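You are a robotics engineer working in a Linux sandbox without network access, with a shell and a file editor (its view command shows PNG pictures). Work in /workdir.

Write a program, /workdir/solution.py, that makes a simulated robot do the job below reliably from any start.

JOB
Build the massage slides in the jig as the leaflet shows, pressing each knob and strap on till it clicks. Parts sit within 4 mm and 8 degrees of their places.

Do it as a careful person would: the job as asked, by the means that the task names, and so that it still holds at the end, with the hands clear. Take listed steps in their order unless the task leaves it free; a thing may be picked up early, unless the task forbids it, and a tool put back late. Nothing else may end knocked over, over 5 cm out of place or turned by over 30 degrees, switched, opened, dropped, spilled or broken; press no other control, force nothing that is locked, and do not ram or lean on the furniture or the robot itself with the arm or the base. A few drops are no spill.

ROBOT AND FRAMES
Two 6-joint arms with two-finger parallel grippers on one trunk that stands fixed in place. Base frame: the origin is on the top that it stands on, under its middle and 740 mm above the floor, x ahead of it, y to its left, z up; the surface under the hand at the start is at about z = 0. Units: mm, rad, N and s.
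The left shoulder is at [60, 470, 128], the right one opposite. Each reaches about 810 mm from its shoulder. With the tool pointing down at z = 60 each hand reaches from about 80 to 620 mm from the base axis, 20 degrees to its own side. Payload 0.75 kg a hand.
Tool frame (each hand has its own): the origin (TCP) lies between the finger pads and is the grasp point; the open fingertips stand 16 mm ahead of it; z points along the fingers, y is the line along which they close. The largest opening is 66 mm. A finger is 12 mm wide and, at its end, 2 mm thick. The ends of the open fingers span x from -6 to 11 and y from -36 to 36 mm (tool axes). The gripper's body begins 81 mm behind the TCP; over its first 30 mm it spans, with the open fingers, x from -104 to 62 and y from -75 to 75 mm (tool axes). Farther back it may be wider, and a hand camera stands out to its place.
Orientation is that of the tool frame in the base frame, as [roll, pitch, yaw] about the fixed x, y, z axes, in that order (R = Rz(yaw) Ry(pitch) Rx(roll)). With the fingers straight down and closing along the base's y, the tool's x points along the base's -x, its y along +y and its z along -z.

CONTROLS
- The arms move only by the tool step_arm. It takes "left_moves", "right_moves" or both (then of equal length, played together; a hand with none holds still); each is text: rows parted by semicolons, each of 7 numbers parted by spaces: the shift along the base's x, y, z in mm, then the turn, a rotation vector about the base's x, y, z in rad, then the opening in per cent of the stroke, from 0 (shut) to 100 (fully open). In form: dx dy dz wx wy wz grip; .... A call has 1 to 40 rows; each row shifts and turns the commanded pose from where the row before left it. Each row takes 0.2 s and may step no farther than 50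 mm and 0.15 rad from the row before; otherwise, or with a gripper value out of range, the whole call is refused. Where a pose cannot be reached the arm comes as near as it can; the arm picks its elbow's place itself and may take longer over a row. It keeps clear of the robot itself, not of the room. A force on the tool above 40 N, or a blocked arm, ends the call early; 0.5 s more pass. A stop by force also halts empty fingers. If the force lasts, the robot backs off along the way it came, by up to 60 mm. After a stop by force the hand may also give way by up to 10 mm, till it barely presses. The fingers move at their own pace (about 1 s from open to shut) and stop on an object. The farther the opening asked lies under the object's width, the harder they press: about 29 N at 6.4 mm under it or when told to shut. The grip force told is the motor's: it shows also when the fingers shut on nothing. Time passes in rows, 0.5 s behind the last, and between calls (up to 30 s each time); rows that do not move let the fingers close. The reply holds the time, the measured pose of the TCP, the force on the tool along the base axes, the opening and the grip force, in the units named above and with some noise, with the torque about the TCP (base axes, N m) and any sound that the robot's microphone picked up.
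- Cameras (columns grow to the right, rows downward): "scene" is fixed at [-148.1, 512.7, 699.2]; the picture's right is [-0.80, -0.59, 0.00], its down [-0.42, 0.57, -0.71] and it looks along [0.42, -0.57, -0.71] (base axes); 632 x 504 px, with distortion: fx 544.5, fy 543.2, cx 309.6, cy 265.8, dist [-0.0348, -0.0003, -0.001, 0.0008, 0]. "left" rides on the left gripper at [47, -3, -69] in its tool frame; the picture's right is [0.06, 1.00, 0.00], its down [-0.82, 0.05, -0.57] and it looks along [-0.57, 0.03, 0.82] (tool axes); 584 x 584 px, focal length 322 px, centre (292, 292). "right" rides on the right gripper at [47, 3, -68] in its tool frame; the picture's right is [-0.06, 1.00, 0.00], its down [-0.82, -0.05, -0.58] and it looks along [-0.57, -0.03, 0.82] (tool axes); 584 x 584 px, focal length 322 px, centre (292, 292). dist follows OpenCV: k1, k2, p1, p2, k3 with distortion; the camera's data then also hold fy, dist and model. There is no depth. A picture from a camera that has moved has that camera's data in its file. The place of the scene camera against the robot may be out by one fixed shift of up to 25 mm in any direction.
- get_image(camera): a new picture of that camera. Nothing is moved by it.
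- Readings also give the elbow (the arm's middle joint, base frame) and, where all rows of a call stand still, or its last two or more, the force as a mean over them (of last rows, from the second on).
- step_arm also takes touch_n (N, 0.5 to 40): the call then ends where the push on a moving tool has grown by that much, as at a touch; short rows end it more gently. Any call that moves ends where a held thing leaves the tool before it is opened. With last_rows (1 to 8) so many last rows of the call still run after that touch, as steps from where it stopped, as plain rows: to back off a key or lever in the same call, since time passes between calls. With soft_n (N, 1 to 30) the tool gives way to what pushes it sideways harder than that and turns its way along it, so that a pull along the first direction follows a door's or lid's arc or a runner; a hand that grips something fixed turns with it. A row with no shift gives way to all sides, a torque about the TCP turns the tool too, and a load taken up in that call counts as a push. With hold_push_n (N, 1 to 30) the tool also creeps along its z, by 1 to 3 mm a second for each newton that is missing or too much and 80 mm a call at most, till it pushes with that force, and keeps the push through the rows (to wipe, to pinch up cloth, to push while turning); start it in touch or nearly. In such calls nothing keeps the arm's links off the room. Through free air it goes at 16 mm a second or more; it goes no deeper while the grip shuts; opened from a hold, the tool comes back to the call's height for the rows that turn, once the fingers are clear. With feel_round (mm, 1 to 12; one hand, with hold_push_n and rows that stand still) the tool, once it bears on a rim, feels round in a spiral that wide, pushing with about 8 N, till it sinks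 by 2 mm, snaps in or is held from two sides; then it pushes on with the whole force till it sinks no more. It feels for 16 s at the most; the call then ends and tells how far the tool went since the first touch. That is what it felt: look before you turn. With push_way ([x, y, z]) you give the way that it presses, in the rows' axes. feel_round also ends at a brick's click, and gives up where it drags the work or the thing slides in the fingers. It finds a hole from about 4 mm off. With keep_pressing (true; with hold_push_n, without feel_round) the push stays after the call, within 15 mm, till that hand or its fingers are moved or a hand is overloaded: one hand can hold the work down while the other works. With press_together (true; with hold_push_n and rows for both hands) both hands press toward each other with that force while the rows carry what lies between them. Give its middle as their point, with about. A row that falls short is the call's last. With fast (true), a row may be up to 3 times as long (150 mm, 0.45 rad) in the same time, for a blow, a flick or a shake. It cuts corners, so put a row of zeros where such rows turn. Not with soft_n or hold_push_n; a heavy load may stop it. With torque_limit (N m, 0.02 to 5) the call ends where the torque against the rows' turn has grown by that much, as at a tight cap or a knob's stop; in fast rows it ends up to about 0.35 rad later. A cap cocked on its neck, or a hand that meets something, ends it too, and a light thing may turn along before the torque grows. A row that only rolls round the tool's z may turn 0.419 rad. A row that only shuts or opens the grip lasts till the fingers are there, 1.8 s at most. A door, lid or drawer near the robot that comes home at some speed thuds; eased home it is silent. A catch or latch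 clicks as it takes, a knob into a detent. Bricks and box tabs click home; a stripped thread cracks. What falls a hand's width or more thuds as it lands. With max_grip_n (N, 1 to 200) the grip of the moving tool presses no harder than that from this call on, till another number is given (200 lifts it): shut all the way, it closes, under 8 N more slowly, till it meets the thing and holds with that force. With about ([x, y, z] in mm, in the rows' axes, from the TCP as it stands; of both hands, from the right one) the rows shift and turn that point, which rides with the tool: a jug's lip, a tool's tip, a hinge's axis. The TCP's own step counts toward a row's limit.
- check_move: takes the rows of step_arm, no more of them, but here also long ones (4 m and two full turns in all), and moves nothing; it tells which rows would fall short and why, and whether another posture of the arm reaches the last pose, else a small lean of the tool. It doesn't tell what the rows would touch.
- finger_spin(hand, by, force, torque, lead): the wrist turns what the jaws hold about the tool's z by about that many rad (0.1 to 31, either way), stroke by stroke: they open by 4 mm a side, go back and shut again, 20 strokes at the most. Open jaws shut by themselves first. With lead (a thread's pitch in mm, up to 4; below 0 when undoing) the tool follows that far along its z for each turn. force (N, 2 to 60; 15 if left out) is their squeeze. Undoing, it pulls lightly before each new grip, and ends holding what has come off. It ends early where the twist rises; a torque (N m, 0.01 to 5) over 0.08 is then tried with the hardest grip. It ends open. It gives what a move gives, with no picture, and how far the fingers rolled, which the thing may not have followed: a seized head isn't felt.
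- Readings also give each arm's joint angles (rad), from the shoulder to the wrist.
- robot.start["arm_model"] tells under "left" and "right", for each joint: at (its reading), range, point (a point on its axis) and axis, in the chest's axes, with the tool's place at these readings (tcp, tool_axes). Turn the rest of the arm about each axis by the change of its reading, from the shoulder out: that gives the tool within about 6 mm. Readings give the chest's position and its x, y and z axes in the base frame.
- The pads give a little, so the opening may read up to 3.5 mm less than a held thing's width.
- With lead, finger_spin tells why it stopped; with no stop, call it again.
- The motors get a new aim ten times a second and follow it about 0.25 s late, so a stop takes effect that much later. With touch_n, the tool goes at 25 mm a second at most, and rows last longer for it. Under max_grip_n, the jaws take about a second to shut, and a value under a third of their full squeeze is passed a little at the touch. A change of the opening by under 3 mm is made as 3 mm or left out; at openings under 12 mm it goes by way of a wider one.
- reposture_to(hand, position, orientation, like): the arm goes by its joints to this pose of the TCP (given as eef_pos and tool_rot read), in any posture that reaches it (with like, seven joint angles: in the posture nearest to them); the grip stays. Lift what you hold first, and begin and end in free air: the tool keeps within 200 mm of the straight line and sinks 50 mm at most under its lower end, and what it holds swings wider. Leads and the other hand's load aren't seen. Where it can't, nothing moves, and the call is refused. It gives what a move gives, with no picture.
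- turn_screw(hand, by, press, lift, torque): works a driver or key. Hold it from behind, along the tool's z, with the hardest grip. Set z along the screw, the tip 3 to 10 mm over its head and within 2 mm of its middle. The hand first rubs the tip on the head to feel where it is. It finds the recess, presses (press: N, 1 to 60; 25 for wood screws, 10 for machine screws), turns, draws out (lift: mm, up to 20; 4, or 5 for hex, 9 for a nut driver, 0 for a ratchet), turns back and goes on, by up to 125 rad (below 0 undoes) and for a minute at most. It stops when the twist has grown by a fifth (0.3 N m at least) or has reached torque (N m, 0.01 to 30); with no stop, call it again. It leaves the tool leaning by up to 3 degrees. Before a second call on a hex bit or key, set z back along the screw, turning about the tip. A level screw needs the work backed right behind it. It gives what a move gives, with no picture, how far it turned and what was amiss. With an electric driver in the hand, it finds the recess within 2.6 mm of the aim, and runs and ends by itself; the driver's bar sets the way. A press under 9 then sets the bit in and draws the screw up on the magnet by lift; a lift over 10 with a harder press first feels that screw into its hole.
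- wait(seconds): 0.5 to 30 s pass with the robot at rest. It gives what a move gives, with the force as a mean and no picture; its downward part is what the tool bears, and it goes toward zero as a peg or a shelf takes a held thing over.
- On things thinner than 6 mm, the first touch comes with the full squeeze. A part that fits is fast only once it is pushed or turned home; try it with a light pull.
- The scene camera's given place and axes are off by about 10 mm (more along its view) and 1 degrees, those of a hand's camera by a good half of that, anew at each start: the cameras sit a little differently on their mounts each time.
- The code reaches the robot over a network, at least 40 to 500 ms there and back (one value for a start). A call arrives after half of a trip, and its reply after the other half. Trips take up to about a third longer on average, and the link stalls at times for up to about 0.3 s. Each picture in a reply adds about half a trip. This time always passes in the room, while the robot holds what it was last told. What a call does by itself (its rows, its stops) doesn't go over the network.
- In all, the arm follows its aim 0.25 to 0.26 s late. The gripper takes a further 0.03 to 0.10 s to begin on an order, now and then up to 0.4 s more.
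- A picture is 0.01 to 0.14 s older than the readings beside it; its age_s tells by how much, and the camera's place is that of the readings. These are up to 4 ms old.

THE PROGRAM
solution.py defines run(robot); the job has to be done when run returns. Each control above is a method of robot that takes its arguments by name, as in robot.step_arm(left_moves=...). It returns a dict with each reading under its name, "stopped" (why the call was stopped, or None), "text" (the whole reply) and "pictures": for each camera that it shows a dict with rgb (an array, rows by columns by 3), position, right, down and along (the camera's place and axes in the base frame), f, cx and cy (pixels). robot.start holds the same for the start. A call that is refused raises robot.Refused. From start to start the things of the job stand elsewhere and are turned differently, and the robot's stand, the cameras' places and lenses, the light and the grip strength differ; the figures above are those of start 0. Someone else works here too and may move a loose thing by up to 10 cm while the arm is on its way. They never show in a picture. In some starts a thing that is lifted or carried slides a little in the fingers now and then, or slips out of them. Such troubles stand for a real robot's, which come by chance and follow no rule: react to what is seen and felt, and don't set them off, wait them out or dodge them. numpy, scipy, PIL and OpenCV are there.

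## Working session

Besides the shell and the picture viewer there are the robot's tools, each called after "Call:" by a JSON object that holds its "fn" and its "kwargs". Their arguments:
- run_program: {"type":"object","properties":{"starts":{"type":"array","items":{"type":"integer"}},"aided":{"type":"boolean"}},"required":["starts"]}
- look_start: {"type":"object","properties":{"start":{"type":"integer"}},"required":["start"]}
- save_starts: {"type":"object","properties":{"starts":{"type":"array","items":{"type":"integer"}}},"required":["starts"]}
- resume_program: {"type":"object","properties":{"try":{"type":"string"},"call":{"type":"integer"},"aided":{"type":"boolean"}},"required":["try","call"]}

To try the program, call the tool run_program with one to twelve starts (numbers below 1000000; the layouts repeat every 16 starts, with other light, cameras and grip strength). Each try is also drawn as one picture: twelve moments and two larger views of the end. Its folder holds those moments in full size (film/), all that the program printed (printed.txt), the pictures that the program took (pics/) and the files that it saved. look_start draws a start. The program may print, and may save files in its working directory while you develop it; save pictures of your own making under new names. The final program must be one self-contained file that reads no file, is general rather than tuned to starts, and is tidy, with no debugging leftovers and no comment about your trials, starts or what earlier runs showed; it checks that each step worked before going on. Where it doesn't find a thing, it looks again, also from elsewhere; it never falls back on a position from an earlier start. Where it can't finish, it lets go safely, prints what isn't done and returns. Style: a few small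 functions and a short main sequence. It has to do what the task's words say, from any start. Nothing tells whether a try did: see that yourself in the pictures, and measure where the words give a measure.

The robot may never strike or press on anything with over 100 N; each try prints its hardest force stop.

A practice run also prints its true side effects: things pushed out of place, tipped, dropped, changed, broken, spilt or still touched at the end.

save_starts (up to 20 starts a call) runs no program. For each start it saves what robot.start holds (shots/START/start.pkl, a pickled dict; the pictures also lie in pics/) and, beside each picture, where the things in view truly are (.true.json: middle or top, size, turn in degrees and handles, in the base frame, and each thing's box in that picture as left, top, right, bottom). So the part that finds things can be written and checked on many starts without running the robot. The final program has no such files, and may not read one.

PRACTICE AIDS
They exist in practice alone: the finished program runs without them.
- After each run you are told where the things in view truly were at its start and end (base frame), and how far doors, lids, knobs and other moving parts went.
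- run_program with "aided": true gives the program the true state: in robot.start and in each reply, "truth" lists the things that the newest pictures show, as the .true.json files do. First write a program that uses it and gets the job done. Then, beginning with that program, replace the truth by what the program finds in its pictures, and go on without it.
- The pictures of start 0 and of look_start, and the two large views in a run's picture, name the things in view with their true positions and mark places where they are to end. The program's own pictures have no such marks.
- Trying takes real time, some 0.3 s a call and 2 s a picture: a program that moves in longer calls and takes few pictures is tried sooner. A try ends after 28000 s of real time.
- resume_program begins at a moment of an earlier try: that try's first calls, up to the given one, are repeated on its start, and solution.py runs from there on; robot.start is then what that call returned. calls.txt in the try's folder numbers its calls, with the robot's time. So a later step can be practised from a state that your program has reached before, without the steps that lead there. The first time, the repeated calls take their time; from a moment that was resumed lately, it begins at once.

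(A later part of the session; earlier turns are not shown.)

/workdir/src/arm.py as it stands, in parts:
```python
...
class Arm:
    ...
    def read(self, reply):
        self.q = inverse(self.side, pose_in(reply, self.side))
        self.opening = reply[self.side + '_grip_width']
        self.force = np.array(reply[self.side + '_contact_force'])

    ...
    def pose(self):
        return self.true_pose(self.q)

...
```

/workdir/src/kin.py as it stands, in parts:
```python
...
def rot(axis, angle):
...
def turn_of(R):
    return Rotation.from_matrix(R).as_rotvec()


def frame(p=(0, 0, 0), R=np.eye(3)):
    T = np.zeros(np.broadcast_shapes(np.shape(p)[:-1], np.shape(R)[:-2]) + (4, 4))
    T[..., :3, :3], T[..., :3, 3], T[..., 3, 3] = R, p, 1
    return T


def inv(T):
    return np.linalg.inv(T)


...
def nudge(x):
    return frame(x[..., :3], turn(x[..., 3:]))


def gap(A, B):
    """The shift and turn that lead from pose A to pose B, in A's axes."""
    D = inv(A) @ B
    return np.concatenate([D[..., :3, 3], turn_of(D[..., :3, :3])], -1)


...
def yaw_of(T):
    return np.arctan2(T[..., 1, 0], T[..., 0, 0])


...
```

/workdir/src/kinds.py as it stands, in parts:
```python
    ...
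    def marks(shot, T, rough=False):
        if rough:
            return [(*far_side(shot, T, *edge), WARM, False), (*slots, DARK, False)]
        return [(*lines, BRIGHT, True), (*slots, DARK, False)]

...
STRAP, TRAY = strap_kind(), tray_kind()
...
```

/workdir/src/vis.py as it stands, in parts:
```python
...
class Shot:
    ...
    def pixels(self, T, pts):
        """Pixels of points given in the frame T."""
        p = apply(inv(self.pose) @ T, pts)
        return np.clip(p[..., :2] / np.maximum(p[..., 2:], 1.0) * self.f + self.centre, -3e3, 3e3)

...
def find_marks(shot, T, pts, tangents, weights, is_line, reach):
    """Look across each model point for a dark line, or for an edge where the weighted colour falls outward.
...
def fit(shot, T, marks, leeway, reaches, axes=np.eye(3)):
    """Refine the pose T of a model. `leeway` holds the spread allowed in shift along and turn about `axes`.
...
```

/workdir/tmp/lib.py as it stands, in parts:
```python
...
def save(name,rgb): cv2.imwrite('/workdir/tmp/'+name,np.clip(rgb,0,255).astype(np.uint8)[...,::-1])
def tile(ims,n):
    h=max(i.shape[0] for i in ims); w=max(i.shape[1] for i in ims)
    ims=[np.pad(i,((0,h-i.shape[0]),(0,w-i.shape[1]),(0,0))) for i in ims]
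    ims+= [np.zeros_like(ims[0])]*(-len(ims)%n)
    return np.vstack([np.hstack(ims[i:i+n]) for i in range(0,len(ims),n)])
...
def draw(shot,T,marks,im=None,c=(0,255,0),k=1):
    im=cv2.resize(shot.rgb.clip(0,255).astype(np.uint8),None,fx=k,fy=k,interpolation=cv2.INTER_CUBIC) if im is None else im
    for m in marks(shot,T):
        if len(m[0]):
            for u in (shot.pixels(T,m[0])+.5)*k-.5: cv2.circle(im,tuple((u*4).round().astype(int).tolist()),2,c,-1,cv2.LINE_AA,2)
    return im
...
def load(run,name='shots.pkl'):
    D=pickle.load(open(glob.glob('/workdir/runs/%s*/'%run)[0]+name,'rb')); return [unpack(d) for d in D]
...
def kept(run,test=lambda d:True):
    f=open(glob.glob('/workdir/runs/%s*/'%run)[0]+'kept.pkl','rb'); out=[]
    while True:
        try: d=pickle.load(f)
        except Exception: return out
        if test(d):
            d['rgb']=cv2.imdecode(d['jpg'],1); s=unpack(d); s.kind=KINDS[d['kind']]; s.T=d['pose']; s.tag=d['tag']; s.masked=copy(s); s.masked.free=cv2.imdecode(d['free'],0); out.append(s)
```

View /workdir/tmp/m.png

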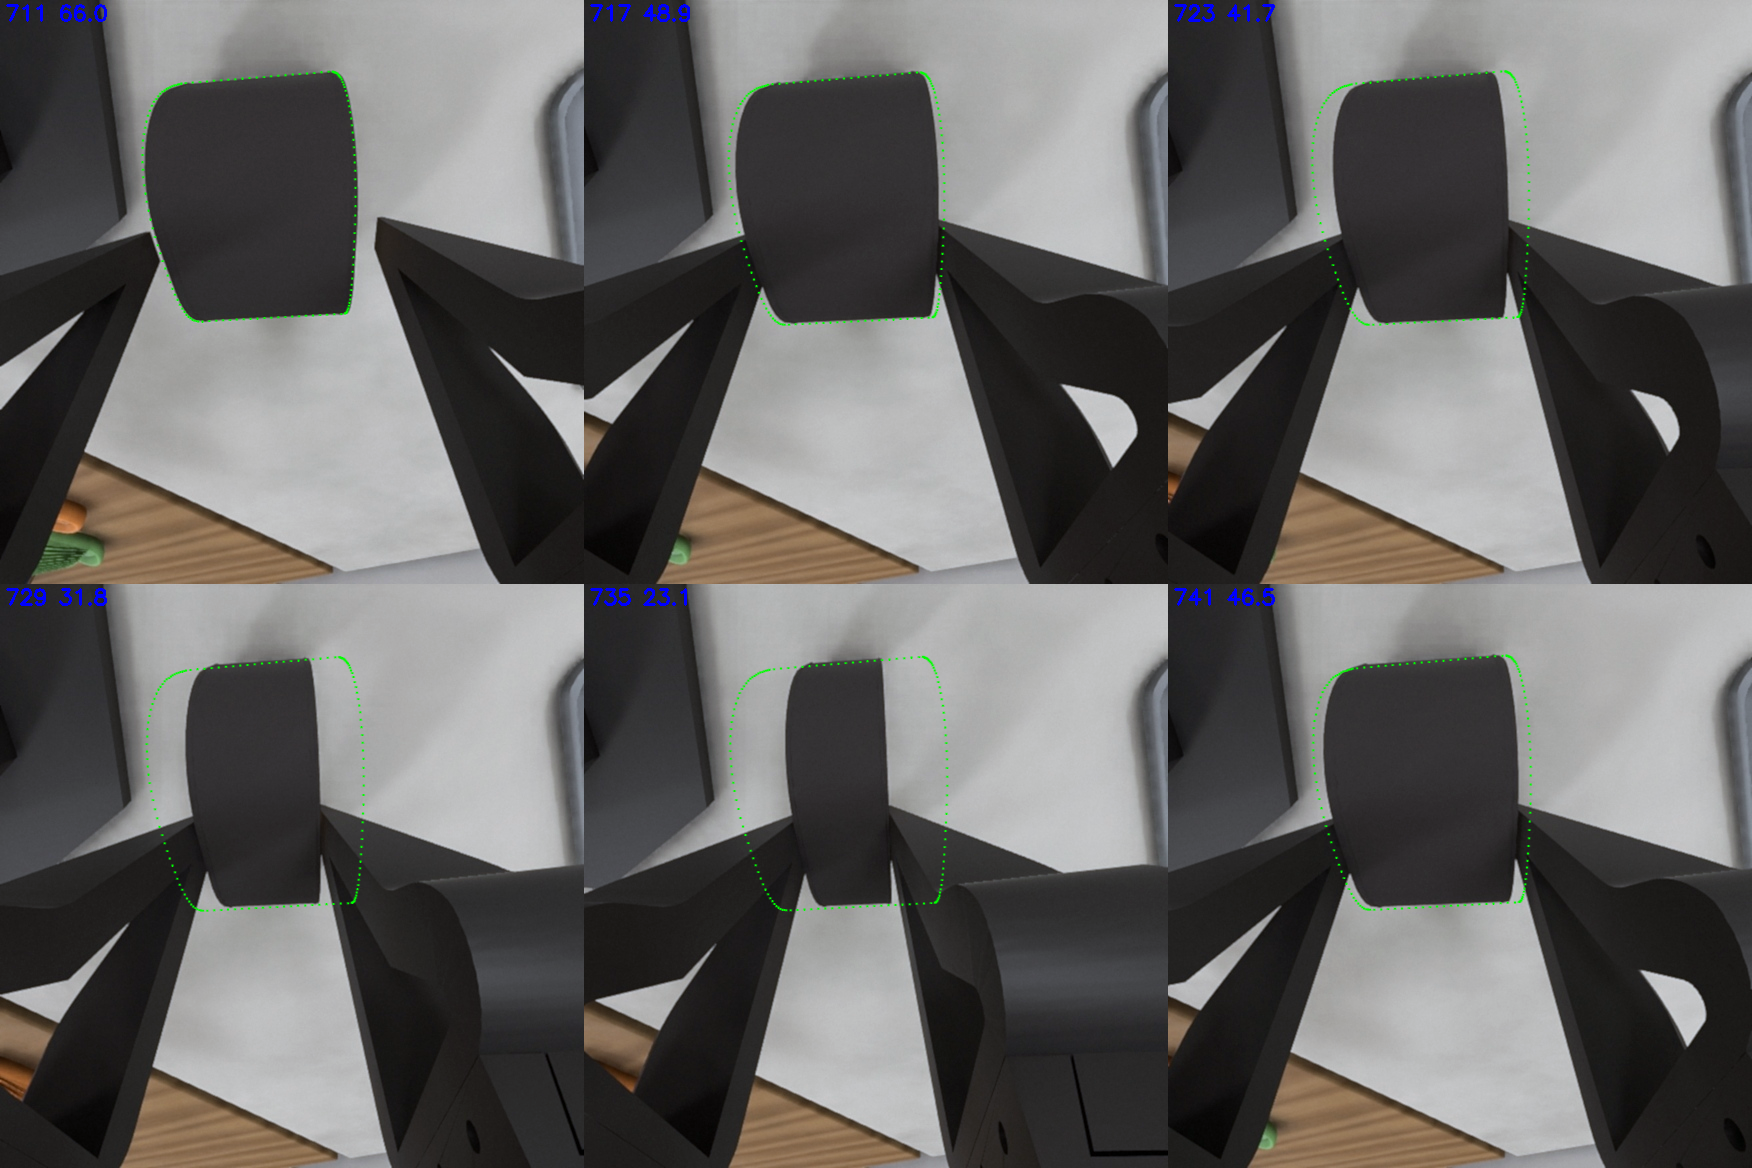

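```bash
cd /workdir/tmp; cat > a.py <<'E'
from lib import *
def fit_scaled(s,T,kind,sc0,free,leeway,centre=np.zeros(3)):
    # joint LSQ of pose and scale
    sc=np.array(sc0,float); T0=T
    for reach in (12,8,5,3,2,2):
        F=[]
        P=T@frame(centre)@np.diag([*sc,1])@frame(-centre)
        for m in kind.marks(s,P):
            if len(m[0]): F.append(find_marks(s,P,*m,reach))
        pts,goal,normal,ok=(np.concatenate(x) for x in zip(*F))
        def res(x):
            k=sc.copy(); k[free]=x[6:]
            Q=T0@nudge(x[:6])@frame(centre)@np.diag([*k,1])@frame(-centre)
            return np.r_[((goal-s.pixels(Q,pts))*normal).sum(1)[ok],x[:6]/leeway]
        r=optimize.least_squares(res,np.r_[gap(T0,T),sc[free]],loss='cauchy',f_scale=reach/4)
        T=T0@nudge(r.x[:6]); sc[free]=r.x[6:]
    e=res(r.x)[:-6]
    return T,sc,(abs(e)<1.2).sum()/len(ok),np.median(abs(e))
np.set_printoptions(precision=3)
S=kept('016',lambda d:d['tag']=='sq')
s=S[0]
for sway in (.05,.005,.001):
    f=fit(s,frame(s.T[:3,3],rot(Z,yaw_of(s.T))),STRAP.marks,[3,3,3,sway,sway,.05],(10,6,4,3,2)); print(sway,f.share,f.pose[:3,3],turn_of(rot(Z,-yaw_of(f.pose))@f.pose[:3,:3]),(inv(s.tool)@f.pose)[:3,3])
T=f.pose
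for s in S:
    P,sc,sh,e=fit_scaled(s,T,STRAP,(1,min(1,s.opening/51.6),1),[0,1],np.array([1,1,.01,1e-4,1e-4,.05]))
    print(s.n,s.opening,sc,sc[1]*51.6,round(sh,2),round(e,2),gap(T,P),(inv(s.tool)@P)[:3,3])
S=kept('015',lambda d:d['tag'] in('held','lying') and 'sole' in d['kind'])
last=None
for s in S:
    if s.tag=='lying': continue
    P,sc,sh,e=fit_scaled(s,s.T,s.kind,(45.7/57.5,1,1),[0,1],np.array([5,5,5,.1,.1,.1]))
    print(s.n,s.opening,sc,round(sh,2),round(e,2),gap(s.T,P),(inv(s.tool)@P)[:3,3])
    P,sc,sh,e=fit_scaled(s,s.T,s.kind,(45.7/57.5,1,1),[0],np.array([5,5,5,.1,.1,.1]))
    print('    ',sc,round(sh,2),round(e,2),gap(s.T,P),(inv(s.tool)@P)[:3,3])
E
python3 a.py
```

```text
0.05 1.0 [ 191.259 -363.228   13.319] [-0.008 -0.04  -0.   ] [ 2.765 -0.608 60.99 ]
0.005 1.0 [ 191.194 -362.877   13.612] [-0.001 -0.001 -0.   ] [ 2.989 -0.338 60.687]
0.001 0.9305555555555556 [ 191.254 -362.862   13.689] [-0. -0. -0.] [ 2.942 -0.296 60.612]
711 66.0 [0.985 1.003 1.   ] 51.75671380366529 0.93 0.21 [-0.528 -0.031 -0.    -0.    -0.     0.001] [ 3.47  -0.327 60.594]
714 51.9 [0.986 1.004 1.   ] 51.78677202376585 0.9 0.22 [-0.571 -0.074 -0.    -0.    -0.    -0.001] [ 3.457  0.351 60.022]
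717 48.9 [0.984 0.942 1.   ] 48.63174505590426 0.95 0.17 [-0.935 -0.387 -0.    -0.    -0.    -0.001] [ 3.55  0.62 59.05]
720 46.2 [0.985 0.891 1.   ] 45.95691044017283 0.92 0.2 [-0.91  -0.401 -0.    -0.    -0.    -0.002] [ 3.457  0.61  59.081]
723 41.7 [0.986 0.808 1.   ] 41.66767023307312 0.94 0.15 [-0.808 -0.565 -0.    -0.    -0.    -0.005] [ 3.681  0.593 58.77 ]
726 36.3 [0.985 0.701 1.   ] 36.16320036457001 0.93 0.17 [-0.963 -0.777 -0.    -0.    -0.    -0.01 ] [ 3.459  0.536 58.666]
729 31.8 [0.984 0.612 1.   ] 31.574687115643094 0.91 0.26 [-1.343 -1.273 -0.    -0.    -0.    -0.015] [ 3.6    0.612 58.353]
732 27.0 [0.984 0.529 1.   ] 27.306758483726483 0.88 0.3 [-1.226 -1.168 -0.    -0.    -0.    -0.015] [ 3.753  0.653 58.376]
735 23.1 [0.985 0.467 1.   ] 24.116735086390793 0.92 0.25 [-1.338 -0.975 -0.    -0.    -0.    -0.01 ] [ 3.75   0.717 58.391]
738 40.2 [0.984 0.774 1.   ] 39.929924068715835 0.94 0.17 [-1.223 -1.02  -0.    -0.    -0.    -0.015] [ 3.64   0.554 58.373]
741 46.5 [0.984 0.893 1.   ] 46.07851421197485 0.94 0.2 [-1.281 -0.975 -0.    -0.    -0.    -0.016] [ 4.022  0.602 58.314]
98 44.7 [0.796 1.026 1.   ] 0.88 0.09 [-0.01  -0.063 -0.073 -0.009 -0.001 -0.001] [-43.061   0.414   5.457]
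     [0.776 1.    1.   ] 0.88 0.09 [-0.285 -2.264  1.852 -0.009 -0.001 -0.001] [-40.856   0.687   3.536]
101 44.7 [0.797 1.027 1.   ] 0.89 0.08 [-0.007 -0.088 -0.102 -0.009 -0.001 -0.001] [-43.164   0.419   5.627]
     [0.776 1.    1.   ] 0.89 0.08 [-0.297 -2.415  1.93  -0.009 -0.001 -0.001] [-40.835   0.707   3.596]
104 44.7 [0.797 1.027 1.   ] 0.91 0.08 [-0.006 -0.081 -0.093 -0.009 -0.    -0.001] [-43.134   0.432   5.617]
     [0.776 1.    1.   ] 0.91 0.08 [-0.289 -2.373  1.907 -0.009 -0.    -0.001] [-40.841   0.715   3.617]
125 44.7 [0.797 1.032 1.   ] 0.89 0.1 [-0.013 -0.119 -0.144 -0.009  0.001  0.001] [-42.053  -0.655   5.67 ]
     [0.772 1.    1.   ] 0.89 0.1 [ 0.314 -2.91   2.145 -0.009  0.001  0.001] [-39.265  -0.938   3.374]
128 45.0 [0.798 0.98  1.   ] 0.14 0.88 [ 0.056 -0.978 -1.292  0.02   0.048 -0.006] [-45.617  -1.256   8.846]
     [0.815 1.    1.   ] 0.14 0.88 [-0.157  1.036 -3.058  0.021  0.045 -0.007] [-47.643  -1.048  10.599]
145 44.7 [0.796 1.026 1.   ] 0.89 0.08 [ 0.007 -0.053 -0.066 -0.009  0.001  0.001] [-42.244  -0.395   5.138]
     [0.776 1.    1.   ] 0.89 0.08 [ 0.25  -2.34   1.813 -0.009  0.001  0.001] [-39.951  -0.634   3.267]
147 44.7 [0.797 1.026 1.   ] 0.92 0.08 [ 0.    -0.059 -0.072 -0.008  0.001  0.001] [-42.254  -0.397   5.23 ]
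     [0.777 1.    1.   ] 0.92 0.08 [ 0.242 -2.348  1.806 -0.008  0.001  0.001] [-39.961  -0.636   3.357]
149 44.7 [0.797 1.025 1.   ] 0.9 0.09 [-0.    -0.056 -0.068 -0.008  0.     0.001] [-42.221  -0.408   5.214]
     [0.777 1.    1.   ] 0.9 0.09 [ 0.237 -2.313  1.782 -0.008  0.     0.001] [-39.961  -0.642   3.368]
```

```bash
cd /workdir/tmp; python3 - <<'E'
import json,glob
for f in glob.glob('/workdir/shots/9/pics/*.true.json'):
    d=json.load(open(f))
    for t in (d if isinstance(d,list) else d['things']):
        if 'strap' in t['name']: print(t)
E
cat > b.py <<'E'
exec(open('a.py').read().split("np.set_printoptions")[0])
np.set_printoptions(precision=3)
S=kept('015',lambda d:d['kind']=='strap')
for s in S:
    if s.tag=='lying':
        for free in ([0,1],[0,2],[1,2]):
            P,sc,sh,e=fit_scaled(s,s.T,STRAP,(1,1,1),free,np.array([5,5,5,.01,.01,.01]))
            print(s.n,s.tag,sc,round(sh,2),round(e,2),gap(s.T,P),P[:3,3])
ims=[]
for s in S[:6]:
    im=draw(s,s.T,s.kind.marks); cv2.putText(im,'%d %s'%(s.n,s.tag),(5,20),0,0.7,(0,0,255),2); ims.append(im)
save('m.png',tile(ims,3))
E
python3 b.py
```

```text
{'name': 'sandal strap', 'centre': [482.0, 266.0, 26.0], 'size': [79.0, 52.0, 69.0], 'yaw': 173.0, 'tilt': 90, 'foot_top_z': [0.0, 52.0], 'box': [304, 137, 334, 157]}
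{'name': 'sandal strap', 'centre': [482.0, 266.0, 26.0], 'size': [79.0, 52.0, 69.0], 'yaw': 173.0, 'tilt': 90, 'foot_top_z': [0.0, 52.0]}
{'name': 'sandal strap', 'centre': [482.0, 266.0, 26.0], 'size': [79.0, 52.0, 69.0], 'yaw': 173.0, 'tilt': 90, 'foot_top_z': [0.0, 52.0], 'box': [235, 233, 309, 325]}
650 lying [0.99  1.004 1.   ] 0.9 0.37 [-0.062  0.305  0.338  0.002 -0.007  0.005] [ 576.198 -275.571   23.371]
650 lying [0.999 1.    1.032] 0.93 0.41 [ 0.311  0.125 -1.475  0.    -0.022  0.003] [ 575.682 -273.793   23.201]
650 lying [1.    1.014 1.011] 0.9 0.37 [ 0.367 -0.496 -1.031  0.002 -0.008  0.005] [ 575.936 -274.156   22.578]
680 lying [1.    1.006 1.   ] 0.97 0.27 [ 0.003 -0.042  0.026  0.001  0.     0.001] [ 578.973 -269.703   22.938]
680 lying [0.995 1.    0.995] 0.97 0.27 [-0.271  0.427  0.692  0.001  0.     0.001] [ 579.075 -270.419   23.402]
680 lying [1.    1.006 1.   ] 0.97 0.27 [ 0.019 -0.07  -0.016  0.001  0.     0.001] [ 578.966 -269.659   22.91 ]
702 lying [1.004 1.029 1.   ] 0.88 0.26 [ 0.234 -0.911 -0.423  0.003  0.003  0.001] [ 190.216 -362.393   11.372]
702 lying [0.979 1.    0.977] 0.9 0.28 [-1.017  1.239  2.633  0.002  0.002  0.001] [ 190.227 -359.909   14.431]
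702 lying [1.    1.026 0.996] 0.89 0.26 [ 0.029 -0.586  0.094  0.003  0.003  0.001] [ 190.204 -362.01    11.89 ]
706 lying [0.985 0.988 1.   ] 1.0 0.11 [-0.566  0.165  1.854  0.     0.002  0.   ] [ 190.567 -363.34    15.578]
706 lying [0.999 1.    1.023] 1.0 0.11 [-0.046  0.018 -0.914  0.     0.001  0.   ] [ 191.008 -363.801   12.831]
706 lying [1.    1.001 1.025] 1.0 0.11 [-0.01   0.009 -1.114  0.     0.001  0.   ] [ 191.039 -363.832   12.633]
716 lying [0.984 0.986 1.   ] 1.0 0.11 [ 0.628 -0.166  2.085 -0.    -0.001  0.   ] [ 190.635 -362.987   15.671]
716 lying [0.999 1.    1.024] 1.0 0.13 [ 0.022 -0.012 -0.973  0.    -0.     0.   ] [ 191.158 -363.502   12.637]
716 lying [1.    1.    1.026] 1.0 0.13 [-0.001 -0.007 -1.11   0.     0.     0.   ] [ 191.179 -363.522   12.501]
```

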